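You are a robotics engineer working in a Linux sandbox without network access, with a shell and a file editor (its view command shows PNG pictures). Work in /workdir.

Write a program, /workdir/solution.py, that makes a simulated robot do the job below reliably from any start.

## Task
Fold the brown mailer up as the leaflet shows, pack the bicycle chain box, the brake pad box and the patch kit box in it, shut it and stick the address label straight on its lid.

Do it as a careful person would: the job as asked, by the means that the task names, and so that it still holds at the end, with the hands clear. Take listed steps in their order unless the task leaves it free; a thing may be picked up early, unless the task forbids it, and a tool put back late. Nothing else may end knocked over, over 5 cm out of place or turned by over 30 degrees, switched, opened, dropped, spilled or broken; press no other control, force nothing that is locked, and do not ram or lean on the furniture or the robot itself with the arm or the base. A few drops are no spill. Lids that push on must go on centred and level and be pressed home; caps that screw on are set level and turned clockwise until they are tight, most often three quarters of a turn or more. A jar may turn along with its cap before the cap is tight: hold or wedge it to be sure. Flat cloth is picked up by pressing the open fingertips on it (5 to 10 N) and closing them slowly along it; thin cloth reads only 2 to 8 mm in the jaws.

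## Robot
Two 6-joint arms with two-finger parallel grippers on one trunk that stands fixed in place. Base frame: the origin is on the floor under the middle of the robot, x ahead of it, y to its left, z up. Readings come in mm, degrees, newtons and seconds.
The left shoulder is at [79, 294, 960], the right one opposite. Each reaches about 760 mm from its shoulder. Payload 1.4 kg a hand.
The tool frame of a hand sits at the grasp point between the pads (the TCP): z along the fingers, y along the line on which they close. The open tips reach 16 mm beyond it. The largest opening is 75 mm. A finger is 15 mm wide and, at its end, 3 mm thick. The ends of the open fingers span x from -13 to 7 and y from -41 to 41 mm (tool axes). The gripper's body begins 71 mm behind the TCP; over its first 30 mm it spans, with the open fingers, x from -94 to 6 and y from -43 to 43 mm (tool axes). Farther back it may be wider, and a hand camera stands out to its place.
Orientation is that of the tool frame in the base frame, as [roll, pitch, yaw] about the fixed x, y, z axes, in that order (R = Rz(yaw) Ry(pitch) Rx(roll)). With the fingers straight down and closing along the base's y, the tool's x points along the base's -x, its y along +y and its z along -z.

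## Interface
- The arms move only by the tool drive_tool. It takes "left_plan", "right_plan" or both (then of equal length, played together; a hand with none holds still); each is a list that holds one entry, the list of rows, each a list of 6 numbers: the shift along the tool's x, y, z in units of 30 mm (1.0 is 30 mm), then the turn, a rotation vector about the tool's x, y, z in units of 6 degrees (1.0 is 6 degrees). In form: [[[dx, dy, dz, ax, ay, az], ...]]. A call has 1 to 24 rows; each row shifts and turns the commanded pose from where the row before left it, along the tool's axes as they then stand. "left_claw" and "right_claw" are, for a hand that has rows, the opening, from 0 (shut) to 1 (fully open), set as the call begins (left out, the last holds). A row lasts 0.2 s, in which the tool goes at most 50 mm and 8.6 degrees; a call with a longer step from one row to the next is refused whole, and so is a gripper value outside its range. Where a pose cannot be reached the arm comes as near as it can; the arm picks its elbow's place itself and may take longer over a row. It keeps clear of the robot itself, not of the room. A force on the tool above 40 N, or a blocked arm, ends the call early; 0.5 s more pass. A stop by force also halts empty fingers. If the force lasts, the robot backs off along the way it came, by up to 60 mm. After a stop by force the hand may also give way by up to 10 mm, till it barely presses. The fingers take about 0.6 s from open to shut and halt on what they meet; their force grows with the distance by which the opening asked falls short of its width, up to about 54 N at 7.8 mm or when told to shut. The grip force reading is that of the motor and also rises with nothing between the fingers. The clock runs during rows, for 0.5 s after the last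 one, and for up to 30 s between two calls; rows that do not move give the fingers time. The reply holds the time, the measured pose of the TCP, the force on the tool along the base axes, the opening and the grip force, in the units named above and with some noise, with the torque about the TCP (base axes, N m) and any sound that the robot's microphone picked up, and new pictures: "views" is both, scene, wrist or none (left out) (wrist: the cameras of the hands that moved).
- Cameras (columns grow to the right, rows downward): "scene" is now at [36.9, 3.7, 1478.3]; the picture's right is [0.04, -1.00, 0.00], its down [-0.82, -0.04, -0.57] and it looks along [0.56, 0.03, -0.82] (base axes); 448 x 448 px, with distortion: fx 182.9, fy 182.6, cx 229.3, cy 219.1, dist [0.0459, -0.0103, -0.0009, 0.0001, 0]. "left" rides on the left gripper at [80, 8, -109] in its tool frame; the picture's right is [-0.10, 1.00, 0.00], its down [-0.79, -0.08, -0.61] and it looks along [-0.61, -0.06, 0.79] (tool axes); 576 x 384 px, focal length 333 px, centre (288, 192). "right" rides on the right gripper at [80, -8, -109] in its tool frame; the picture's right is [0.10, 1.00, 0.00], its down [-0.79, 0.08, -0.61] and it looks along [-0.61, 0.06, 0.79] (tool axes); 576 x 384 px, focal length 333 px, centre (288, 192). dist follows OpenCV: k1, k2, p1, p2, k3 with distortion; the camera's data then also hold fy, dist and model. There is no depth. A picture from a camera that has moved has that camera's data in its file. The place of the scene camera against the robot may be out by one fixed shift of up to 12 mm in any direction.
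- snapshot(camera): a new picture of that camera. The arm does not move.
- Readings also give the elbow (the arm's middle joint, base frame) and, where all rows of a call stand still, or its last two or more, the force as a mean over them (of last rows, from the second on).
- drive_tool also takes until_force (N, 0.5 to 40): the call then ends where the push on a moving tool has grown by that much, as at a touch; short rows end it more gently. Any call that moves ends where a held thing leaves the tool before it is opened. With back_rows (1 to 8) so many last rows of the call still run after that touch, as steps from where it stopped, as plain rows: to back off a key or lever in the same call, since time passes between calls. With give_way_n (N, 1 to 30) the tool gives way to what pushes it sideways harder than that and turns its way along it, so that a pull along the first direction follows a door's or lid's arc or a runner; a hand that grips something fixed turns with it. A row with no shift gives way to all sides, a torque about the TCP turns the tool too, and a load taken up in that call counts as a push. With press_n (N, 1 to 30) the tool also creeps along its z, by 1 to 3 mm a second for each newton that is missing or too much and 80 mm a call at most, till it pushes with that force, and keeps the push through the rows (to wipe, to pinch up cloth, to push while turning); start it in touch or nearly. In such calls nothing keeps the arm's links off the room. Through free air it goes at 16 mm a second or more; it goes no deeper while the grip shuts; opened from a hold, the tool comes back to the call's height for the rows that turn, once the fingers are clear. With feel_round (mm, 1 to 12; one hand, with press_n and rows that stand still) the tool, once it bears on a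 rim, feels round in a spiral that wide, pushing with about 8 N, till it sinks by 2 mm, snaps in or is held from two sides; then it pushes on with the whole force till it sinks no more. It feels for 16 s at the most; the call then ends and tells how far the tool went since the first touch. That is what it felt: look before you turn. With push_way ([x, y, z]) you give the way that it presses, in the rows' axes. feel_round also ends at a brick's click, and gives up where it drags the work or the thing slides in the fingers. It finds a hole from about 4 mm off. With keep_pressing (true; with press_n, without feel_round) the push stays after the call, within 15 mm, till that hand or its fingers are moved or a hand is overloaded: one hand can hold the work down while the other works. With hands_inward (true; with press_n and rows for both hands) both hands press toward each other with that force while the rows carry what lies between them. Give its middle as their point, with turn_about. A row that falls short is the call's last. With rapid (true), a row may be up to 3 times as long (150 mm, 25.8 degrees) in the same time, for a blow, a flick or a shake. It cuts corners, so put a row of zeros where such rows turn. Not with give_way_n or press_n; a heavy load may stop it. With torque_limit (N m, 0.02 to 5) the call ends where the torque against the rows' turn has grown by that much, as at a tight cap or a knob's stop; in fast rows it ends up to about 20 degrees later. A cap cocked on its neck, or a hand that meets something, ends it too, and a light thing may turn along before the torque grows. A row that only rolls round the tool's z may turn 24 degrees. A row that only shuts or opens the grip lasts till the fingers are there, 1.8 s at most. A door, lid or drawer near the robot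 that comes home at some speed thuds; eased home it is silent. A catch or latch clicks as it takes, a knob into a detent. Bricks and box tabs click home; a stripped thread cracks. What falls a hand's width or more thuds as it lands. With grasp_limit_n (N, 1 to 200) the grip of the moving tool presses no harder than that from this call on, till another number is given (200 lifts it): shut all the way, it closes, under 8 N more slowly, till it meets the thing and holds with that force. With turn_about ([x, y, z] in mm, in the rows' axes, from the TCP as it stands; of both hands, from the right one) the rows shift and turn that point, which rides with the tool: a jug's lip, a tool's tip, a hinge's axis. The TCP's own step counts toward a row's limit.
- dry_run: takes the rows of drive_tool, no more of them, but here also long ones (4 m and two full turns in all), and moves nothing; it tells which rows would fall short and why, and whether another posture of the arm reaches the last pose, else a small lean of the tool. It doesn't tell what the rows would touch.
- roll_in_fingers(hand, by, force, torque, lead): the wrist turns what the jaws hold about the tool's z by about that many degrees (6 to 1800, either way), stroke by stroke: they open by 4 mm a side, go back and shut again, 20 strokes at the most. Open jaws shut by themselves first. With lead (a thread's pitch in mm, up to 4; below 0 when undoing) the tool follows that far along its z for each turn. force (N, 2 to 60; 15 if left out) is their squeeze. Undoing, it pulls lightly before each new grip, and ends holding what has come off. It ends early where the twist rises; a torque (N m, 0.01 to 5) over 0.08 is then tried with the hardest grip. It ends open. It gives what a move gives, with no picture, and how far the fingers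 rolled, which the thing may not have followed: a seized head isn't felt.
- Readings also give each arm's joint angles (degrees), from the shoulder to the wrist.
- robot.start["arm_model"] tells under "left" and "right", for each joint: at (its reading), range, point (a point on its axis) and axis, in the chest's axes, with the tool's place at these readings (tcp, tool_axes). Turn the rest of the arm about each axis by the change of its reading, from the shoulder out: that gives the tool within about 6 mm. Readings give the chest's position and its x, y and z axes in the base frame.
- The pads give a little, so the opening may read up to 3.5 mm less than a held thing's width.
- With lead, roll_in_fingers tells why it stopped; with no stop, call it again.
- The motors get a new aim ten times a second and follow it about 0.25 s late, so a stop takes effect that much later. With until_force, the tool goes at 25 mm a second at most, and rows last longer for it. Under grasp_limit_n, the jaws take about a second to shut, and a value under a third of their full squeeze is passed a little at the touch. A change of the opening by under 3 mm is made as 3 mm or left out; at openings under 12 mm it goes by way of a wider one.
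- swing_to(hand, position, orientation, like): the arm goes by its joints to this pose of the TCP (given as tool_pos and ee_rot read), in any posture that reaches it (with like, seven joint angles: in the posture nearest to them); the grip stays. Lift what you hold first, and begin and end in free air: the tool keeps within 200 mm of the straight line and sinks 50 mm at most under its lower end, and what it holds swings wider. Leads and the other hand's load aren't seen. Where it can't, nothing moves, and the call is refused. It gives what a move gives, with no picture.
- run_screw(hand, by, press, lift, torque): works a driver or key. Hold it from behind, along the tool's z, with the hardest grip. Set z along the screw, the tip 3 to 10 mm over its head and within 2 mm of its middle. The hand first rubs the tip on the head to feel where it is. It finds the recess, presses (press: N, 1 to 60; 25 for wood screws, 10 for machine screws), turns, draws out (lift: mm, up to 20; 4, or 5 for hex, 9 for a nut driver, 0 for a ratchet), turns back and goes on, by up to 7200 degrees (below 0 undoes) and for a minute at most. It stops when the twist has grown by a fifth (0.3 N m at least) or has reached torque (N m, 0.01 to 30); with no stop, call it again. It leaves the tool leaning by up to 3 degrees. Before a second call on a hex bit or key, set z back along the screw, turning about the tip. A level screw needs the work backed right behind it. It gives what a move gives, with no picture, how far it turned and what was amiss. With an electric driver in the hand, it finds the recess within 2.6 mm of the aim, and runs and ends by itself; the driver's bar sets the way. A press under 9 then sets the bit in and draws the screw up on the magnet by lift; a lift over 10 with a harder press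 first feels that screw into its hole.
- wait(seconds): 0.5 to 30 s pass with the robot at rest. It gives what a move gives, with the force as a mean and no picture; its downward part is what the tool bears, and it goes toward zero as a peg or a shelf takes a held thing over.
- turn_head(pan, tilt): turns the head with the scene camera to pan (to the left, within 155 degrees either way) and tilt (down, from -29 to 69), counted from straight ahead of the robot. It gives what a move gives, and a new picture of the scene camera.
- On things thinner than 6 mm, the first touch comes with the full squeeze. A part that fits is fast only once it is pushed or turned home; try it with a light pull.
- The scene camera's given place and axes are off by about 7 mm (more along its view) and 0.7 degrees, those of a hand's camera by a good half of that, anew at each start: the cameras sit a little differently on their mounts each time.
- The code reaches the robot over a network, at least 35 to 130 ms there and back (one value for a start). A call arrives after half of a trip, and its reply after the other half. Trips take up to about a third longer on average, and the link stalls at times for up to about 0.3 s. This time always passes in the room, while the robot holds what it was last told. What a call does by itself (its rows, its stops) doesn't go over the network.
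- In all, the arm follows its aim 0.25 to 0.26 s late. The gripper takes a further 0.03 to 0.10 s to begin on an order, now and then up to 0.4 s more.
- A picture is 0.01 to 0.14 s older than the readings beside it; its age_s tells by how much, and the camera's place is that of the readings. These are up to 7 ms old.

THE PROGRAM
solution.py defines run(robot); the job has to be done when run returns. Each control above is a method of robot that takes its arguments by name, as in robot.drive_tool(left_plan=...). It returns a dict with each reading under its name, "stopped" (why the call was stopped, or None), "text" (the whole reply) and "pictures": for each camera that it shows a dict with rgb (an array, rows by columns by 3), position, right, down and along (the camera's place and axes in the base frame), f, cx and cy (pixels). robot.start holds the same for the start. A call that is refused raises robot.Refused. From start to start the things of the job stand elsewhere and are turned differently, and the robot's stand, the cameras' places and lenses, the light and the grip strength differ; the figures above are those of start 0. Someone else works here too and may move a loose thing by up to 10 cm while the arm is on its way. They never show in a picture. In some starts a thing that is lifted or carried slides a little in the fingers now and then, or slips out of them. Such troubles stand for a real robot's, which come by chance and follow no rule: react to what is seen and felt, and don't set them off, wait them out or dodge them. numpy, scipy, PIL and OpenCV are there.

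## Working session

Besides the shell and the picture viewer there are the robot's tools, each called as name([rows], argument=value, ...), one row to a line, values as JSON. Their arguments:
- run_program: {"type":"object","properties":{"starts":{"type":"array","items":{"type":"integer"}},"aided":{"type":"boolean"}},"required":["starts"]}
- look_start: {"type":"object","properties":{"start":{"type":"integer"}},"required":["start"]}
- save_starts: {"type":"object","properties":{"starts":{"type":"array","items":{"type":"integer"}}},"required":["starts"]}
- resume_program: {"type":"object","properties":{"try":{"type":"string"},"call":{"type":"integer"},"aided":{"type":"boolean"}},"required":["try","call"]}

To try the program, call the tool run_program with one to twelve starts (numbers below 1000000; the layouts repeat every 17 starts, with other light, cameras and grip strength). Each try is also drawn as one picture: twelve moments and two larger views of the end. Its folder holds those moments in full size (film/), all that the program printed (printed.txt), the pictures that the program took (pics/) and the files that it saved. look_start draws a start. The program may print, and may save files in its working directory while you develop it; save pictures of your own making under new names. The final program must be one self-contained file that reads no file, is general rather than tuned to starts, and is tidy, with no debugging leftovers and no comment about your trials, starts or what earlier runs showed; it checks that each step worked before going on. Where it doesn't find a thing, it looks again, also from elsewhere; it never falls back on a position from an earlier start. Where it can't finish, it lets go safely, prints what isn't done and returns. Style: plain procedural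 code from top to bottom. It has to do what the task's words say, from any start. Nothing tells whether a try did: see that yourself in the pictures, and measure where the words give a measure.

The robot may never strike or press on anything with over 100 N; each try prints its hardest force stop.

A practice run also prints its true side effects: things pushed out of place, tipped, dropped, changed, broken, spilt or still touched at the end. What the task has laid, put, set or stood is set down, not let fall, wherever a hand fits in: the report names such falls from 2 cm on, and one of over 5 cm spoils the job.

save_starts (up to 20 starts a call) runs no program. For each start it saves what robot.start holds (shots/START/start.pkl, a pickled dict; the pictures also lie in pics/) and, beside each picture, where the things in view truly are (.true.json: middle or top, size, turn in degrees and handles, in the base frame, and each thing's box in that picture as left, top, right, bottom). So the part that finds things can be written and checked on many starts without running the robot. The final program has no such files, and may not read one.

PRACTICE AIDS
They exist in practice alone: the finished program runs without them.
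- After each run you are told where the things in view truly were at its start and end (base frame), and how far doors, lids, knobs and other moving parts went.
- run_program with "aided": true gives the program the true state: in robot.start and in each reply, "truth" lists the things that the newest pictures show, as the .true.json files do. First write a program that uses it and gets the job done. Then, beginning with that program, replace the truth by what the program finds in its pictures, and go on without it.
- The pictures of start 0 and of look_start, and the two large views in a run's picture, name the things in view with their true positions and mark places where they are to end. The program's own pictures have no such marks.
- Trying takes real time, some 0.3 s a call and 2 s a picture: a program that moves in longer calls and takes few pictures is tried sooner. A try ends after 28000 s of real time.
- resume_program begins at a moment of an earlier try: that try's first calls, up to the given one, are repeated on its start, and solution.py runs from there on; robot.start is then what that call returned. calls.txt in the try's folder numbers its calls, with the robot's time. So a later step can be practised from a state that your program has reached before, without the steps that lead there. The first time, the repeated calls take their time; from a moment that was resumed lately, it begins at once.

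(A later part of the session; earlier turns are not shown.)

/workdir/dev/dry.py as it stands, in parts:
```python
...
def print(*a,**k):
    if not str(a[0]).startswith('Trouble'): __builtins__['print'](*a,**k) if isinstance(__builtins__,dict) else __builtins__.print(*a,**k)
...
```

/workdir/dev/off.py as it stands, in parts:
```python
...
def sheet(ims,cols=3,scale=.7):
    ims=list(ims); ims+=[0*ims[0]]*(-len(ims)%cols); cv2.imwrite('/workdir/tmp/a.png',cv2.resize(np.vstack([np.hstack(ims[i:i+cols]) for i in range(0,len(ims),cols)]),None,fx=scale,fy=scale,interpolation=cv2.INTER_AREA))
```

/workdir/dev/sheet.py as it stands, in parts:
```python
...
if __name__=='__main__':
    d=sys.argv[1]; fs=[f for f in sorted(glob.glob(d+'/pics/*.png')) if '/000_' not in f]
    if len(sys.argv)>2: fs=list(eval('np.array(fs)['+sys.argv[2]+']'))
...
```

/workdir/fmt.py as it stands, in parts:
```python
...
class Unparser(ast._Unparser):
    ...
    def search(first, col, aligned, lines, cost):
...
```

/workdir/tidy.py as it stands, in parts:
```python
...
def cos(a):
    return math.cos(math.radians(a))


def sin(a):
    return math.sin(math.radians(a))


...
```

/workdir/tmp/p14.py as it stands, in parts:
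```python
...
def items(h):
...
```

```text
truly, at the end (base frame, mm): address label middle [406.0, 51.0, 806.0], turned -94.0 degrees; brown mailer left wall top middle [410.0, 157.0, 806.0], turned to 94.1 degrees (shut 90.0, open 0.0); brown mailer left outer wall middle [410.0, 160.0, 779.0], turned to 89.5 degrees (shut 90.0, open 0.0); brown mailer left inner wall middle [410.0, 153.0, 779.0], turned to 85.2 degrees (shut 90.0, open 0.0); label feeder middle [456.0, -385.0, 787.0], turned -79.0 degrees; brown mailer front wall middle [355.0, 75.0, 779.0], turned to 89.1 degrees (shut 90.0, open 0.0); brown mailer tuck flap middle [358.0, 75.0, 778.0], turned to 88.0 degrees (shut 90.0, open 0.0); brown mailer lid middle [404.0, 72.0, 804.0], turned to 91.5 degrees (shut 90.0, open 0.0); brown mailer right wall top middle [398.0, -13.0, 807.0], turned to 85.5 degrees (shut 90.0, open 0.0); brown mailer back wall middle [452.0, 68.0, 779.0], turned to 91.3 degrees (shut 90.0, open 0.0); brown mailer right outer wall middle [398.0, -17.0, 779.0], turned to 89.5 degrees (shut 90.0, open 0.0); brown mailer right inner wall middle [398.0, -10.0, 780.0], turned to 93.7 degrees (shut 90.0, open 0.0); shaker hood middle [461.0, 640.0, 1065.0], turned to -0.0 degrees (shut 0.0, open 100.0); shaker carriage middle [490.0, 640.0, 971.0], slid to 0.0 (shut -12.0, open 12.0)
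truly, parts that move: brown mailer right outer wall turns from 90 (shut) to 0 (open) degrees: -0 at the start, -0 to 91 on the way, 89.5 at the end; brown mailer right front ear turns from 90 (shut) to 0 (open) degrees: -0 at the start, -27.8 to 138.1 on the way, 89.4 at the end; brown mailer right wall top turns from 90 (shut) to 0 (open) degrees: -0 at the start, -0 to 99.3 on the way, 85.5 at the end; brown mailer right inner wall turns from 90 (shut) to 0 (open) degrees: -0 at the start, -0.1 to 107.9 on the way, 93.7 at the end; brown mailer right back ear turns from 90 (shut) to 0 (open) degrees: 0 at the start, -1.1 to 143.3 on the way, 89.4 at the end; brown mailer front wall turns from 90 (shut) to 0 (open) degrees: 0 at the start, 0 to 148.5 on the way, 89.1 at the end; brown mailer left front ear turns from 90 (shut) to 0 (open) degrees: -0 at the start, -27.8 to 137.7 on the way, 89.4 at the end; brown mailer left outer wall turns from 90 (shut) to 0 (open) degrees: -0 at the start, -0 to 90.4 on the way, 89.5 at the end
Trouble while packing the bicycle chain box: the bicycle chain box is not where it was seen
The mailer is packed, shut and labelled.

start 929: the program ran to its end; ended at 1541 s after 888 calls; force stops 0; side effects: none; picture: runs/111_start929/film.png
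truly, at the start (base frame, mm): brown mailer middle [390.0, 61.0, 751.0], turned -80.0 degrees; bicycle chain box middle [605.0, 243.0, 760.0], turned 168.0 degrees; brown mailer inside top [394.0, 62.0, 753.0], turned -80.0 degrees; brake pad box middle [434.0, 372.0, 759.0], turned 129.0 degrees; patch kit box middle [333.0, -180.0, 760.0], turned 99.0 degrees; address label middle [600.0, -177.0, 826.0], turned -57.0 degrees; brown mailer left wall top middle [364.0, 206.0, 751.0], turned to -0.0 degrees (shut 90.0, open 0.0); brown mailer left outer wall middle [370.0, 176.0, 751.0], turned to -0.0 degrees (shut 90.0, open 0.0); brown mailer left inner wall middle [359.0, 235.0, 751.0], turned to -0.0 degrees (shut 90.0, open 0.0); brown mailer left front ear middle [298.0, 153.0, 751.0], turned to -0.0 degrees (shut 90.0, open 0.0); brown mailer right front ear middle [335.0, -56.0, 751.0], turned to -0.0 degrees (shut 90.0, open 0.0); brown mailer left back ear middle [445.0, 179.0, 751.0], turned to 0.0 degrees (shut 90.0, open 0.0); brown mailer front wall middle [315.0, 48.0, 751.0], turned to 0.0 degrees (shut 90.0, open 0.0); brown mailer right outer wall middle [411.0, -53.0, 751.0], turned to -0.0 degrees (shut 90.0, open 0.0); brown mailer right wall top middle [416.0, -83.0, 751.0], turned to -0.0 degrees (shut 90.0, open 0.0); brown mailer back wall middle [466.0, 75.0, 751.0], turned to -0.0 degrees (shut 90.0, open 0.0)
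truly, at the end (base frame, mm): address label middle [413.0, 31.0, 806.0], turned -95.0 degrees; brown mailer left wall top middle [415.0, 135.0, 806.0], turned to 93.8 degrees (shut 90.0, open 0.0); brown mailer left outer wall middle [415.0, 139.0, 779.0], turned to 89.5 degrees (shut 90.0, open 0.0); brown mailer left inner wall middle [415.0, 132.0, 779.0], turned to 85.5 degrees (shut 90.0, open 0.0); brown mailer front wall middle [360.0, 54.0, 779.0], turned to 89.1 degrees (shut 90.0, open 0.0); brown mailer tuck flap middle [363.0, 54.0, 778.0], turned to 88.0 degrees (shut 90.0, open 0.0); brown mailer lid middle [409.0, 50.0, 804.0], turned to 91.5 degrees (shut 90.0, open 0.0); brown mailer right wall top middle [403.0, -35.0, 807.0], turned to 86.0 degrees (shut 90.0, open 0.0); brown mailer right outer wall middle [403.0, -38.0, 779.0], turned to 89.5 degrees (shut 90.0, open 0.0); brown mailer right inner wall middle [403.0, -31.0, 780.0], turned to 93.2 degrees (shut 90.0, open 0.0); brown mailer back wall middle [457.0, 47.0, 779.0], turned to 91.3 degrees (shut 90.0, open 0.0)
truly, parts that move: brown mailer left wall top turns from 90 (shut) to 0 (open) degrees: -0 at the start, -0 to 99.4 on the way, 93.8 at the end; brown mailer left outer wall turns from 90 (shut) to 0 (open) degrees: -0 at the start, -0 to 90.5 on the way, 89.5 at the end; brown mailer left inner wall turns from 90 (shut) to 0 (open) degrees: -0 at the start, -0 to 109.1 on the way, 85.5 at the end; brown mailer left front ear turns from 90 (shut) to 0 (open) degrees: -0 at the start, -33.4 to 136.3 on the way, 89.4 at the end; brown mailer right front ear turns from 90 (shut) to 0 (open) degrees: -0 at the start, -33.4 to 135.3 on the way, 89.4 at the end; brown mailer left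 back ear turns from 90 (shut) to 0 (open) degrees: 0 at the start, -18.7 to 143.1 on the way, 89.4 at the end; brown mailer front wall turns from 90 (shut) to 0 (open) degrees: 0 at the start, -1.2 to 149.9 on the way, 89.1 at the end; brown mailer right outer wall turns from 90 (shut) to 0 (open) degrees: -0 at the start, -0 to 90.9 on the way, 89.5 at the end
The mailer is packed, shut and labelled.

start 924: the program ran to its end; ended at 1678 s after 982 calls; force stops 0; side effects: none; picture: runs/111_start924/film.png
truly, at the start (base frame, mm): brown mailer middle [541.0, 146.0, 751.0], turned 138.0 degrees; bicycle chain box middle [530.0, 422.0, 760.0], turned -112.0 degrees; brown mailer inside top [538.0, 143.0, 753.0], turned 138.0 degrees; brake pad box middle [626.0, 315.0, 759.0], turned -103.0 degrees; patch kit box middle [444.0, -169.0, 760.0], turned -140.0 degrees; address label middle [648.0, -226.0, 826.0], turned -87.0 degrees; paint shaker start button middle [483.0, 670.0, 910.0], slid to -0.0 (shut 0.0, open 3.0); brown mailer right inner wall middle [409.0, 263.0, 751.0], turned to -0.0 degrees (shut 90.0, open 0.0); brown mailer right wall top middle [431.0, 243.0, 751.0], turned to -0.0 degrees (shut 90.0, open 0.0); shaker hood middle [561.0, 740.0, 1065.0], turned to -0.0 degrees (shut 0.0, open 100.0); brown mailer right outer wall middle [454.0, 223.0, 751.0], turned to -0.0 degrees (shut 90.0, open 0.0); brown mailer right front ear middle [511.0, 272.0, 751.0], turned to -0.0 degrees (shut 90.0, open 0.0); shaker carriage middle [590.0, 740.0, 971.0], slid to 0.0 (shut -12.0, open 12.0); brown mailer right back ear middle [412.0, 160.0, 751.0], turned to 0.0 degrees (shut 90.0, open 0.0)
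truly, at the end (base frame, mm): address label middle [416.0, 52.0, 806.0], turned -89.0 degrees; brown mailer left wall top middle [411.0, 160.0, 806.0], turned to 94.1 degrees (shut 90.0, open 0.0); brown mailer left outer wall middle [411.0, 163.0, 779.0], turned to 89.5 degrees (shut 90.0, open 0.0); brown mailer left inner wall middle [411.0, 156.0, 779.0], turned to 85.1 degrees (shut 90.0, open 0.0); brown mailer left lid wing middle [413.0, 149.0, 784.0], turned to 96.4 degrees (shut 90.0, open 0.0); brown mailer front wall middle [363.0, 74.0, 779.0], turned to 89.1 degrees (shut 90.0, open 0.0); brown mailer tuck flap middle [366.0, 74.0, 778.0], turned to 88.0 degrees (shut 90.0, open 0.0); brown mailer lid middle [412.0, 75.0, 804.0], turned to 91.5 degrees (shut 90.0, open 0.0); brown mailer back wall middle [460.0, 75.0, 779.0], turned to 91.3 degrees (shut 90.0, open 0.0); brown mailer right wall top middle [412.0, -11.0, 807.0], turned to 84.7 degrees (shut 90.0, open 0.0); brown mailer right outer wall middle [412.0, -14.0, 779.0], turned to 89.5 degrees (shut 90.0, open 0.0); brown mailer right inner wall middle [412.0, -7.0, 780.0], turned to 94.5 degrees (shut 90.0, open 0.0)
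truly, parts that move: paint shaker start button slides from 0 (shut) to 3 (open) mm: -0 at the start, -0 to -0 on the way, -0 at the end; brown mailer right inner wall turns from 90 (shut) to 0 (open) degrees: -0 at the start, -0.1 to 108.3 on the way, 94.5 at the end; brown mailer right wall top turns from 90 (shut) to 0 (open) degrees: -0 at the start, -0 to 99.3 on the way, 84.7 at the end; shaker hood turns from 0 (shut) to 100 (open) degrees: -0 at the start, -0 to -0 on the way, -0 at the end; brown mailer right outer wall turns from 90 (shut) to 0 (open) degrees: -0 at the start, -0.1 to 90.5 on the way, 89.5 at the end; brown mailer right front ear turns from 90 (shut) to 0 (open) degrees: -0 at the start, -27.1 to 136.2 on the way, 89.4 at the end; shaker carriage slides from -12 (shut) to 12 (open) mm: 0 at the start, 0 to 0 on the way, 0 at the end; brown mailer right back ear turns from 90 (shut) to 0 (open) degrees: 0 at the start, -4.5 to 146.8 on the way, 89.4 at the end
The mailer is packed, shut and labelled.

start 925: the program ran to its end; ended at 1678 s after 996 calls; force stops 0; side effects: none; picture: runs/111_start925/film.png
truly, at the start (base frame, mm): brown mailer middle [444.0, -48.0, 751.0], turned -53.0 degrees; bicycle chain box middle [360.0, 280.0, 760.0], turned -56.0 degrees; brown mailer inside top [447.0, -46.0, 753.0], turned -53.0 degrees; brake pad box middle [469.0, 208.0, 759.0], turned -97.0 degrees; patch kit box middle [326.0, -269.0, 760.0], turned -115.0 degrees; address label middle [441.0, -313.0, 826.0], turned -92.0 degrees; brown mailer front wall middle [383.0, -94.0, 751.0], turned to 0.0 degrees (shut 90.0, open 0.0); brown mailer left front ear middle [320.0, -8.0, 751.0], turned to -0.0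 degrees (shut 90.0, open 0.0); brown mailer left inner wall middle [338.0, 93.0, 751.0], turned to -0.0 degrees (shut 90.0, open 0.0); brown mailer right front ear middle [447.0, -178.0, 751.0], turned to -0.0 degrees (shut 90.0, open 0.0); brown mailer left wall top middle [356.0, 69.0, 751.0], turned to -0.0 degrees (shut 90.0, open 0.0); brown mailer left outer wall middle [375.0, 45.0, 751.0], turned to -0.0 degrees (shut 90.0, open 0.0); brown mailer right outer wall middle [513.0, -141.0, 751.0], turned to -0.0 degrees (shut 90.0, open 0.0); brown mailer left back ear middle [441.0, 82.0, 751.0], turned to 0.0 degrees (shut 90.0, open 0.0); brown mailer right wall top middle [532.0, -166.0, 751.0], turned to -0.0 degrees (shut 90.0, open 0.0); label feeder middle [494.0, -315.0, 787.0], turned -92.0 degrees
truly, at the end (base frame, mm): address label middle [411.0, 42.0, 806.0], turned -87.0 degrees; brown mailer left wall top middle [405.0, 147.0, 806.0], turned to 93.6 degrees (shut 90.0, open 0.0); brown mailer left outer wall middle [405.0, 150.0, 779.0], turned to 89.5 degrees (shut 90.0, open 0.0); brown mailer left inner wall middle [405.0, 143.0, 779.0], turned to 85.7 degrees (shut 90.0, open 0.0); label feeder middle [490.0, -314.0, 787.0], turned -93.0 degrees; brown mailer front wall middle [359.0, 59.0, 779.0], turned to 89.1 degrees (shut 90.0, open 0.0); brown mailer tuck flap middle [362.0, 60.0, 778.0], turned to 88.0 degrees (shut 90.0, open 0.0); brown mailer lid middle [409.0, 61.0, 804.0], turned to 91.5 degrees (shut 90.0, open 0.0); brown mailer right wall top middle [412.0, -24.0, 807.0], turned to 85.6 degrees (shut 90.0, open 0.0); brown mailer back wall middle [457.0, 63.0, 779.0], turned to 91.3 degrees (shut 90.0, open 0.0); brown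 mailer right outer wall middle [412.0, -27.0, 779.0], turned to 89.5 degrees (shut 90.0, open 0.0); brown mailer right inner wall middle [412.0, -20.0, 780.0], turned to 93.7 degrees (shut 90.0, open 0.0); shaker hood middle [461.0, 640.0, 1065.0], turned to -0.0 degrees (shut 0.0, open 100.0); shaker carriage middle [490.0, 640.0, 971.0], slid to 0.0 (shut -12.0, open 12.0)
truly, parts that move: brown mailer front wall turns from 90 (shut) to 0 (open) degrees: 0 at the start, 0 to 147.8 on the way, 89.1 at the end; brown mailer left front ear turns from 90 (shut) to 0 (open) degrees: -0 at the start, -26.9 to 138.5 on the way, 89.4 at the end; brown mailer left inner wall turns from 90 (shut) to 0 (open) degrees: -0 at the start, -0 to 103.6 on the way, 85.7 at the end; brown mailer right front ear turns from 90 (shut) to 0 (open) degrees: -0 at the start, -26.9 to 140.4 on the way, 89.4 at the end; brown mailer left wall top turns from 90 (shut) to 0 (open) degrees: -0 at the start, -0 to 99.3 on the way, 93.6 at the end; brown mailer left outer wall turns from 90 (shut) to 0 (open) degrees: -0 at the start, -0 to 90.4 on the way, 89.5 at the end; brown mailer right outer wall turns from 90 (shut) to 0 (open) degrees: -0 at the start, -0 to 91.1 on the way, 89.5 at the end; brown mailer left back ear turns from 90 (shut) to 0 (open) degrees: 0 at the start, -18.4 to 143.3 on the way, 89.4 at the end
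Trouble while packing the brake pad box: the brake pad box is not where it was seen
The mailer is packed, shut and labelled.

start 927: the program ran to its end; ended at 1583 s after 943 calls; force stops 0; side effects: none; picture: runs/111_start927/film.png
truly, at the start (base frame, mm): brown mailer middle [490.0, 159.0, 751.0], turned -114.0 degrees; bicycle chain box middle [536.0, 423.0, 760.0], turned 92.0 degrees; brown mailer inside top [494.0, 157.0, 753.0], turned -114.0 degrees; brake pad box middle [377.0, 361.0, 759.0], turned -174.0 degrees; patch kit box middle [438.0, -170.0, 760.0], turned -178.0 degrees; address label middle [536.0, -156.0, 826.0], turned -124.0 degrees; brown mailer right inner wall middle [418.0, -3.0, 751.0], turned to -0.0 degrees (shut 90.0, open 0.0); brown mailer front wall middle [421.0, 190.0, 751.0], turned to 0.0 degrees (shut 90.0, open 0.0); brown mailer right front ear middle [378.0, 93.0, 751.0], turned to -0.0 degrees (shut 90.0, open 0.0); brown mailer right wall top middle [430.0, 25.0, 751.0], turned to -0.0 degrees (shut 90.0, open 0.0); brown mailer left front ear middle [465.0, 286.0, 751.0], turned to -0.0 degrees (shut 90.0, open 0.0); brown mailer right outer wall middle [443.0, 53.0, 751.0], turned to -0.0 degrees (shut 90.0, open 0.0); brown mailer left outer wall middle [538.0, 264.0, 751.0], turned to -0.0 degrees (shut 90.0, open 0.0); brown mailer right back ear middle [515.0, 31.0, 751.0], turned to 0.0 degrees (shut 90.0, open 0.0); brown mailer left wall top middle [550.0, 293.0, 751.0], turned to -0.0 degrees (shut 90.0, open 0.0); brown mailer left inner wall middle [563.0, 320.0, 751.0], turned to -0.0 degrees (shut 90.0, open 0.0)
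truly, at the end (base frame, mm): brown mailer middle [412.0, 87.0, 751.0], turned -89.0 degrees; address label middle [414.0, 67.0, 806.0], turned -88.0 degrees; brown mailer left wall top middle [410.0, 172.0, 807.0], turned to 85.9 degrees (shut 90.0, open 0.0); brown mailer left outer wall middle [410.0, 176.0, 779.0], turned to 89.5 degrees (shut 90.0, open 0.0); brown mailer left inner wall middle [410.0, 169.0, 780.0], turned to 93.3 degrees (shut 90.0, open 0.0); brown mailer front wall middle [362.0, 86.0, 779.0], turned to 89.1 degrees (shut 90.0, open 0.0); brown mailer tuck flap middle [365.0, 86.0, 778.0], turned to 88.0 degrees (shut 90.0, open 0.0); brown mailer lid middle [412.0, 87.0, 804.0], turned to 91.5 degrees (shut 90.0, open 0.0); brown mailer back wall middle [460.0, 88.0, 779.0], turned to 91.3 degrees (shut 90.0, open 0.0); brown mailer right wall top middle [413.0, 2.0, 807.0], turned to 85.0 degrees (shut 90.0, open 0.0); brown mailer right inner wall middle [413.0, 6.0, 780.0], turned to 94.3 degrees (shut 90.0, open 0.0); brown mailer right outer wall middle [413.0, -1.0, 779.0], turned to 89.5 degrees (shut 90.0, open 0.0); label feeder middle [581.0, -189.0, 787.0], turned -123.0 degrees
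truly, parts that move: brown mailer right inner wall turns from 90 (shut) to 0 (open) degrees: -0 at the start, -0 to 105.1 on the way, 94.3 at the end; brown mailer front wall turns from 90 (shut) to 0 (open) degrees: 0 at the start, -9.7 to 146.1 on the way, 89.1 at the end; brown mailer right front ear turns from 90 (shut) to 0 (open) degrees: -0 at the start, -22 to 139.6 on the way, 89.4 at the end; brown mailer right wall top turns from 90 (shut) to 0 (open) degrees: -0 at the start, -0 to 99.2 on the way, 85 at the end; brown mailer left front ear turns from 90 (shut) to 0 (open) degrees: -0 at the start, -22 to 139.1 on the way, 89.4 at the end; brown mailer right outer wall turns from 90 (shut) to 0 (open) degrees: -0 at the start, -0.8 to 91.5 on the way, 89.5 at the end; brown mailer left outer wall turns from 90 (shut) to 0 (open) degrees: -0 at the start, -0 to 90.5 on the way, 89.5 at the end; brown mailer right back ear turns from 90 (shut) to 0 (open) degrees: 0 at the start, -3.9 to 144.7 on the way, 89.4 at the end
The mailer is packed, shut and labelled.

start 923: the program ran to its end; ended at 1558 s after 927 calls; force stops 0; side effects: none; picture: runs/111_start923/film.png
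truly, at the start (base frame, mm): brown mailer middle [442.0, 130.0, 751.0], turned -99.0 degrees; bicycle chain box middle [641.0, 286.0, 760.0], turned 112.0 degrees; brown mailer inside top [446.0, 129.0, 753.0], turned -99.0 degrees; brake pad box middle [359.0, 370.0, 759.0], turned -67.0 degrees; patch kit box middle [485.0, -286.0, 760.0], turned -64.0 degrees; address label middle [558.0, -169.0, 826.0], turned -76.0 degrees; brown mailer left front ear middle [384.0, 246.0, 751.0], turned to -0.0 degrees (shut 90.0, open 0.0); brown mailer front wall middle [367.0, 141.0, 751.0], turned to 0.0 degrees (shut 90.0, open 0.0); brown mailer left outer wall middle [460.0, 244.0, 751.0], turned to -0.0 degrees (shut 90.0, open 0.0); brown mailer left wall top middle [465.0, 275.0, 751.0], turned to -0.0 degrees (shut 90.0, open 0.0); brown mailer left inner wall middle [469.0, 304.0, 751.0], turned to -0.0 degrees (shut 90.0, open 0.0); brown mailer right front ear middle [352.0, 36.0, 751.0], turned to -0.0 degrees (shut 90.0, open 0.0); brown mailer left back ear middle [533.0, 223.0, 751.0], turned to 0.0 degrees (shut 90.0, open 0.0); brown mailer back wall middle [518.0, 118.0, 751.0], turned to -0.0 degrees (shut 90.0, open 0.0); brown mailer right outer wall middle [424.0, 15.0, 751.0], turned to -0.0 degrees (shut 90.0, open 0.0); brown mailer right wall top middle [420.0, -16.0, 751.0], turned to -0.0 degrees (shut 90.0, open 0.0)
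truly, at the end (base frame, mm): address label middle [403.0, 65.0, 806.0], turned -94.0 degrees; brown mailer left wall top middle [405.0, 173.0, 806.0], turned to 93.4 degrees (shut 90.0, open 0.0); brown mailer left outer wall middle [405.0, 177.0, 779.0], turned to 89.5 degrees (shut 90.0, open 0.0); brown mailer left inner wall middle [405.0, 170.0, 779.0], turned to 85.8 degrees (shut 90.0, open 0.0); brown mailer front wall middle [350.0, 92.0, 779.0], turned to 89.1 degrees (shut 90.0, open 0.0); brown mailer tuck flap middle [353.0, 91.0, 778.0], turned to 88.0 degrees (shut 90.0, open 0.0); brown mailer lid middle [400.0, 88.0, 804.0], turned to 91.5 degrees (shut 90.0, open 0.0); brown mailer back wall middle [448.0, 85.0, 779.0], turned to 91.3 degrees (shut 90.0, open 0.0); brown mailer right wall top middle [394.0, 3.0, 807.0], turned to 85.2 degrees (shut 90.0, open 0.0); brown mailer right inner wall middle [394.0, 7.0, 780.0], turned to 94.0 degrees (shut 90.0, open 0.0); brown mailer right outer wall middle [394.0, 0.0, 779.0], turned to 89.5 degrees (shut 90.0, open 0.0); label feeder middle [610.0, -156.0, 787.0], turned -76.0 degrees
truly, parts that move: brown mailer left front ear turns from 90 (shut) to 0 (open) degrees: -0 at the start, -27 to 138.4 on the way, 89.4 at the end; brown mailer front wall turns from 90 (shut) to 0 (open) degrees: 0 at the start, -0.1 to 147.9 on the way, 89.1 at the end; brown mailer left outer wall turns from 90 (shut) to 0 (open) degrees: -0 at the start, -0 to 90.4 on the way, 89.5 at the end; brown mailer left wall top turns from 90 (shut) to 0 (open) degrees: -0 at the start, -0 to 95.4 on the way, 93.4 at the end; brown mailer left inner wall turns from 90 (shut) to 0 (open) degrees: -0 at the start, -0 to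 101.5 on the way, 85.8 at the end; brown mailer right front ear turns from 90 (shut) to 0 (open) degrees: -0 at the start, -27 to 137 on the way, 89.4 at the end; brown mailer left back ear turns from 90 (shut) to 0 (open) degrees: 0 at the start, -17.3 to 144.1 on the way, 89.4 at the end; brown mailer back wall turns from 90 (shut) to 0 (open) degrees: -0 at the start, -0 to 142.5 on the way, 91.3 at the end
Trouble while moving the brake pad box aside: the brake pad box is not between the fingers
The mailer is packed, shut and labelled.

start 933: the program ran to its end; ended at 1664 s after 958 calls; force stops 0; side effects: none; picture: runs/111_start933/film.png
truly, at the start (base frame, mm): brown mailer middle [424.0, 14.0, 751.0], turned -76.0 degrees; bicycle chain box middle [395.0, 282.0, 760.0], turned -135.0 degrees; brown mailer inside top [428.0, 15.0, 753.0], turned -76.0 degrees; brake pad box middle [511.0, 257.0, 759.0], turned -126.0 degrees; patch kit box middle [389.0, -343.0, 760.0], turned 155.0 degrees; address label middle [590.0, -299.0, 826.0], turned -68.0 degrees; brown mailer left front ear middle [325.0, 99.0, 751.0], turned to -0.0 degrees (shut 90.0, open 0.0); brown mailer left outer wall middle [396.0, 127.0, 751.0], turned to -0.0 degrees (shut 90.0, open 0.0); brown mailer left wall top middle [388.0, 157.0, 751.0], turned to -0.0 degrees (shut 90.0, open 0.0); brown mailer left inner wall middle [381.0, 186.0, 751.0], turned to -0.0 degrees (shut 90.0, open 0.0); brown mailer front wall middle [350.0, -5.0, 751.0], turned to 0.0 degrees (shut 90.0, open 0.0); brown mailer left back ear middle [471.0, 135.0, 751.0], turned to 0.0 degrees (shut 90.0, open 0.0); brown mailer right front ear middle [377.0, -107.0,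 751.0], turned to -0.0 degrees (shut 90.0, open 0.0); brown mailer back wall middle [498.0, 33.0, 751.0], turned to -0.0 degrees (shut 90.0, open 0.0); brown mailer right outer wall middle [453.0, -98.0, 751.0], turned to -0.0 degrees (shut 90.0, open 0.0); brown mailer right wall top middle [460.0, -128.0, 751.0], turned to -0.0 degrees (shut 90.0, open 0.0)
truly, at the end (base frame, mm): address label middle [413.0, 1.0, 806.0], turned -99.0 degrees; brown mailer left wall top middle [427.0, 104.0, 806.0], turned to 93.9 degrees (shut 90.0, open 0.0); brown mailer right wall top middle [400.0, -64.0, 807.0], turned to 85.9 degrees (shut 90.0, open 0.0); brown mailer left outer wall middle [428.0, 108.0, 779.0], turned to 89.5 degrees (shut 90.0, open 0.0); brown mailer left inner wall middle [427.0, 101.0, 779.0], turned to 85.4 degrees (shut 90.0, open 0.0); brown mailer right outer wall middle [399.0, -67.0, 779.0], turned to 89.5 degrees (shut 90.0, open 0.0); brown mailer right inner wall middle [400.0, -60.0, 780.0], turned to 93.3 degrees (shut 90.0, open 0.0); brown mailer front wall middle [365.0, 28.0, 779.0], turned to 89.1 degrees (shut 90.0, open 0.0); brown mailer tuck flap middle [368.0, 28.0, 778.0], turned to 88.0 degrees (shut 90.0, open 0.0); brown mailer lid middle [414.0, 20.0, 804.0], turned to 91.5 degrees (shut 90.0, open 0.0); brown mailer back wall middle [461.0, 13.0, 779.0], turned to 91.3 degrees (shut 90.0, open 0.0); shaker hood middle [511.0, 590.0, 1065.0], turned to -0.0 degrees (shut 0.0, open 100.0); shaker carriage middle [540.0, 590.0, 971.0], slid to 0.0 (shut -12.0, open 12.0); label feeder middle [638.0, -279.0, 787.0], turned -68.0 degrees
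truly, parts that move: brown mailer left front ear turns from 90 (shut) to 0 (open) degrees: -0 at the start, -34.7 to 139 on the way, 89.4 at the end; brown mailer left outer wall turns from 90 (shut) to 0 (open) degrees: -0 at the start, -0 to 90.4 on the way, 89.5 at the end; brown mailer left wall top turns from 90 (shut) to 0 (open) degrees: -0 at the start, -0 to 99.4 on the way, 93.9 at the end; brown mailer left inner wall turns from 90 (shut) to 0 (open) degrees: -0 at the start, -0 to 109 on the way, 85.4 at the end; brown mailer front wall turns from 90 (shut) to 0 (open) degrees: 0 at the start, -3.8 to 150.3 on the way, 89.1 at the end; brown mailer left back ear turns from 90 (shut) to 0 (open) degrees: 0 at the start, -17.9 to 143.5 on the way, 89.4 at the end; brown mailer right front ear turns from 90 (shut) to 0 (open) degrees: -0 at the start, -34.7 to 137 on the way, 89.4 at the end; brown mailer back wall turns from 90 (shut) to 0 (open) degrees: -0 at the start, -0 to 143.5 on the way, 91.3 at the end
Trouble while packing the patch kit box: the patch kit box is not where it was seen
The mailer is packed, shut and labelled.
```

```bash
cd /workdir; cmp tidy.py solution.py && echo same; ls runs/111_start920 runs/111_start920/film | head -40
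python3 - <<'EOF'
import math
# start: label x, y, yaw; lid x, y; left outer wall x, y; right outer wall x, y
T={920:(421,17,-100,421,37,435,124,406,-50),922:(400,50,-95,402,69,410,157,393,-19),926:(393,74,-97,394,96,404,184,384,8),928:(411,29,-92,409,50,414,139,404,-38),
930:(408,28,-97,406,47,416,135,396,-41),919:(406,51,-94,404,72,410,160,398,-17),929:(413,31,-95,409,50,415,139,403,-38),924:(416,52,-89,412,75,411,163,412,-14),
925:(411,42,-87,409,61,405,150,412,-27),927:(414,67,-88,412,87,410,176,413,-1),923:(403,65,-94,400,88,405,177,394,0),933:(413,1,-99,414,20,428,108,399,-67)}
for s,(x,y,a,lx,ly,ax,ay,bx,by) in T.items():
    yaw=math.atan2(by-ay,bx-ax); dx,dy=x-lx,y-ly
    print(s,'askew %.1f'%(a-math.degrees(yaw)),'offset along %.0f across %.0f'%(dx*math.cos(yaw)+dy*math.sin(yaw),-dx*math.sin(yaw)+dy*math.cos(yaw)))
EOF
```

```text
same
runs/111_start920:
calls.txt
film
film.png
pics
printed.txt
solution.py

runs/111_start920/film:
00_0s.png
01_47s.png
02_89s.png
03_149s.png
04_239s.png
05_372s.png
06_606s.png
07_751s.png
08_926s.png
09_1138s.png
10_1405s.png
11_1662s.png
920 askew -0.5 offset along 20 across 3
922 askew 0.5 offset along 19 across -0
926 askew -0.5 offset along 22 across 1
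928 askew 1.2 offset along 21 across 3
930 askew -0.5 offset along 19 across 4
919 askew -0.1 offset along 21 across 3
929 askew -1.1 offset along 19 across 5
924 askew 0.7 offset along 23 across 4
925 askew 0.7 offset along 19 across 1
927 askew 1.0 offset along 20 across 2
923 askew -0.4 offset along 23 across 4
933 askew 0.4 offset along 19 across 2
```

View /workdir/runs/111_start928/film.png

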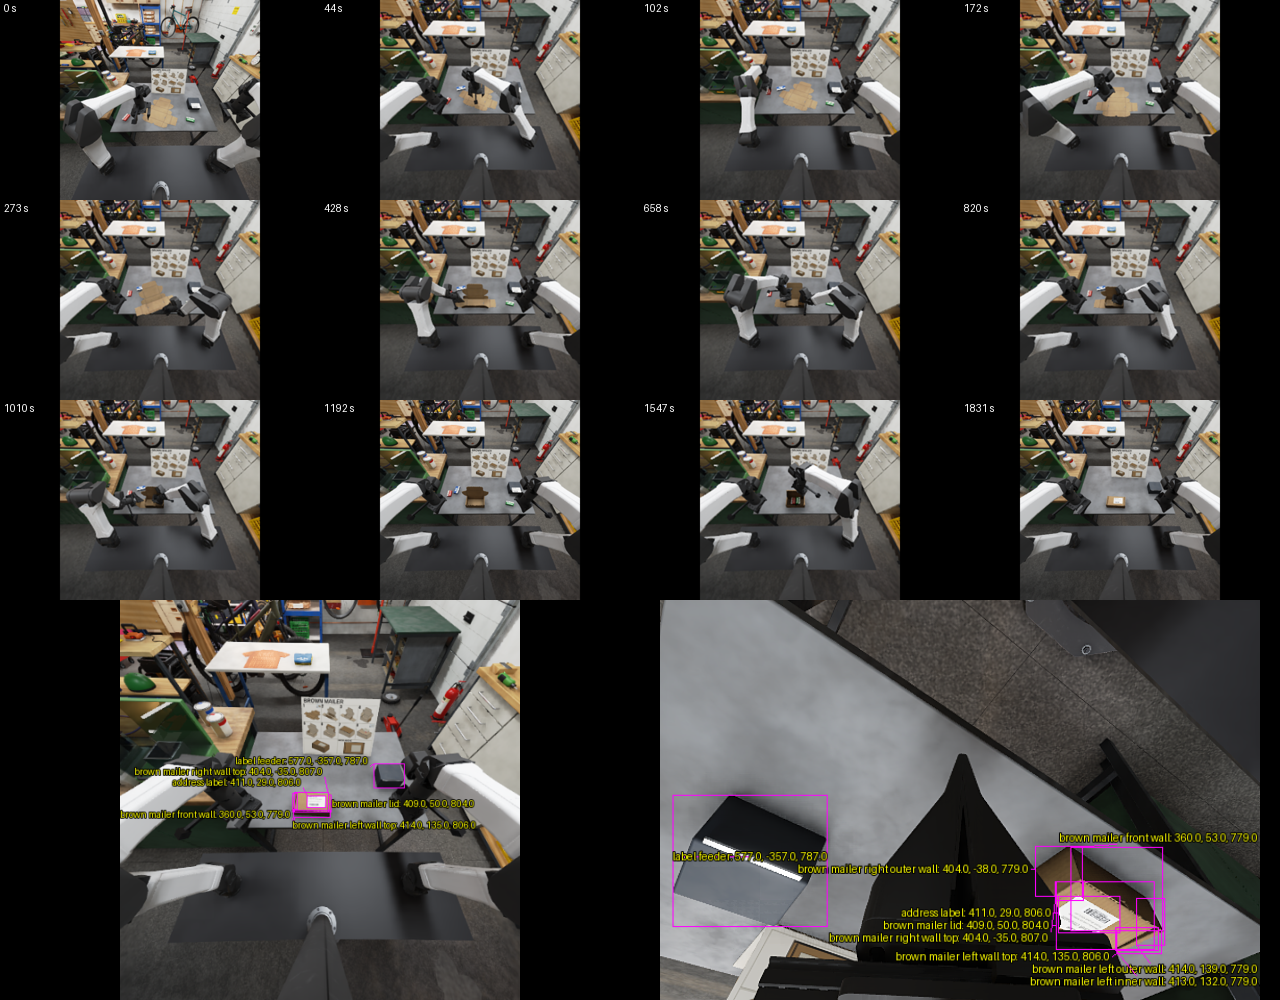

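```bash
cd /workdir; ls runs/111_start920/pics | tail -8; cat > tmp/s35.py <<'EOF'
import cv2, glob, numpy as np, os
tiles=[]
for d in sorted(glob.glob('/workdir/runs/111_start*')):
    files=sorted([f for f in glob.glob(d+'/pics/*.png') if 'scene' not in f], key=lambda f:int(os.path.basename(f).split('_')[0]))
    best=(0,None)
    for f in files[len(files)//2:]:
        im=cv2.imread(f); h=cv2.cvtColor(im,cv2.COLOR_BGR2HSV); ok=(h[...,1]>140)&(h[...,2]>55); H=h[...,0]
        masks=[ok&((H<5)|(H>172)), ok&(H>55)&(H<85), ok&(H>100)&(H<122)]
        s=np.minimum.reduce([cv2.boxFilter(m.astype(np.float32),-1,(110,110))*w for m,w in zip(masks,(1,1,3))])
        if s.max()>best[0]: best=(s.max(),f,np.unravel_index(s.argmax(),s.shape))
    im=cv2.imread(best[1]); y,x=best[2]; y=np.clip(y,120,264); x=np.clip(x,150,426); a=im[y-120:y+120,x-150:x+150][::-1,::-1].copy()
    b=cv2.resize(cv2.imread([f for f in files if 'left' in f][-1])[::-1,::-1],(360,240))
    cv2.putText(a,d[-3:],(4,20),0,.7,(0,255,255),2); tiles.append(np.hstack([a,b]))
cv2.imwrite('/workdir/tmp/a.png',cv2.resize(np.vstack([np.hstack(tiles[i:i+3]) for i in range(0,12,3)]),None,fx=.85,fy=.85,interpolation=cv2.INTER_AREA))
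EOF
python3 tmp/s35.py
```

```text
967_left.json
967_left.png
980_left.json
980_left.png
981_left.json
981_left.png
983_left.json
983_left.png
```

View /workdir/tmp/a.png

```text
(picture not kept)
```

```bash
cd /workdir; cmp solution.py runs/111_start933/solution.py && echo "solution.py is the tested file"; grep -n -E "^\s*#" solution.py | grep -v -- "-----" | cut -c1-140; grep -n -i -E "\bopen\(|pickle|truth|\bLOG\(|import os|np\.load" solution.py; python3 - <<'EOF'
import ast,re
t=ast.parse(open('/workdir/solution.py').read())
docs=[ast.get_docstring(n) for n in ast.walk(t) if isinstance(n,(ast.FunctionDef,ast.Module)) and ast.get_docstring(n)]
print(len(docs),'docstrings; mentioning runs/starts:',[d[:90] for d in docs if re.search(r'\b(trial|earlier run|start \d|starts\b|debug|tested)',d)])
EOF
```

```text
solution.py is the tested file
21:# Geometry
96:# The arms
185:# The mailer's panels: parent, a point on the crease, the crease's axis and the outline on the flat blank
242:# Pictures. A view is a picture with the camera's true pose ('R', 'eye') and the maps made from it.
637:# What the program knows, kept in S. A hand's errors are six joint offsets, a turn and a shift of its camera, and a
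638:# shift of its arm.
703:# Moving
838:# Keeping clear of things. A block is a rotation, a middle and half its size.
987:# Poses in the mailer's frame, mirrored for the hand
1036:# Looking. One Kalman filter holds the errors of both hands and of the scene camera, and the mailer's place.
1419:# Holding the mailer down and moving it
1603:# The front and back walls. Card springs back by two fifths, so each crease is bent far past square.
1777:# The ears. Each row of a table gives a fold angle and how the hand leans there.
1852:# The side walls: outer wall, top strip and inner wall, whose tab locks in a slot of the floor
2182:# The three boxes. Each has a place in the mailer, the hand's lean there, and the leans along the box with which it may
2183:# be taken for that.
2427:# The lid: its wings, its tuck flap, and shutting it. Leans are counted from upright toward the front.
2649:# The label. Its near edge lies between the jaws, and it may hang down from them.
2860:# The job
306:                shade=np.log(total))
129 docstrings; mentioning runs/starts: []
```

```bash
cd /workdir; cat > tmp/s36.py <<'EOF'
import cv2, glob, numpy as np, os
rows=[]
for n in (924,926,930):
    files=sorted(glob.glob('/workdir/runs/111_start%d/pics/*right.png'%n), key=lambda f:int(os.path.basename(f).split('_')[0]))
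    last=int(os.path.basename(files[-1]).split('_')[0]); sel=[f for f in files if last-260<int(os.path.basename(f).split('_')[0])<last-90]
    row=[]
    for i in np.linspace(0,len(sel)-1,4).astype(int):
        im=cv2.imread(sel[i])[::-1,::-1].copy(); cv2.putText(im,'%d #%s'%(n,os.path.basename(sel[i]).split('_')[0]),(4,26),0,.9,(0,255,255),2); row.append(im)
    rows.append(np.hstack(row))
cv2.imwrite('/workdir/tmp/a.png',cv2.resize(np.vstack(rows),None,fx=.6,fy=.6,interpolation=cv2.INTER_AREA))
EOF
python3 tmp/s36.py; cmp solution.py runs/111_start933/solution.py && echo "solution.py is the tested file"
```

```text
solution.py is the tested file
```

View /workdir/tmp/a.png

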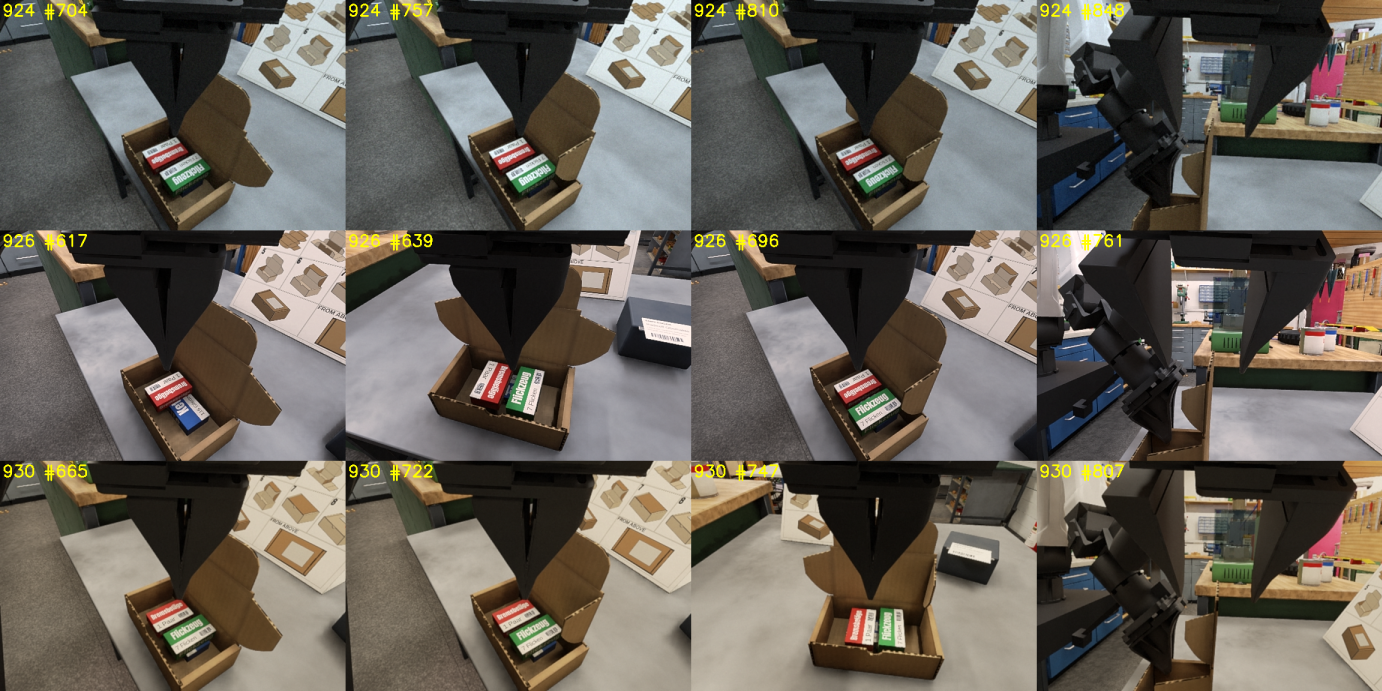

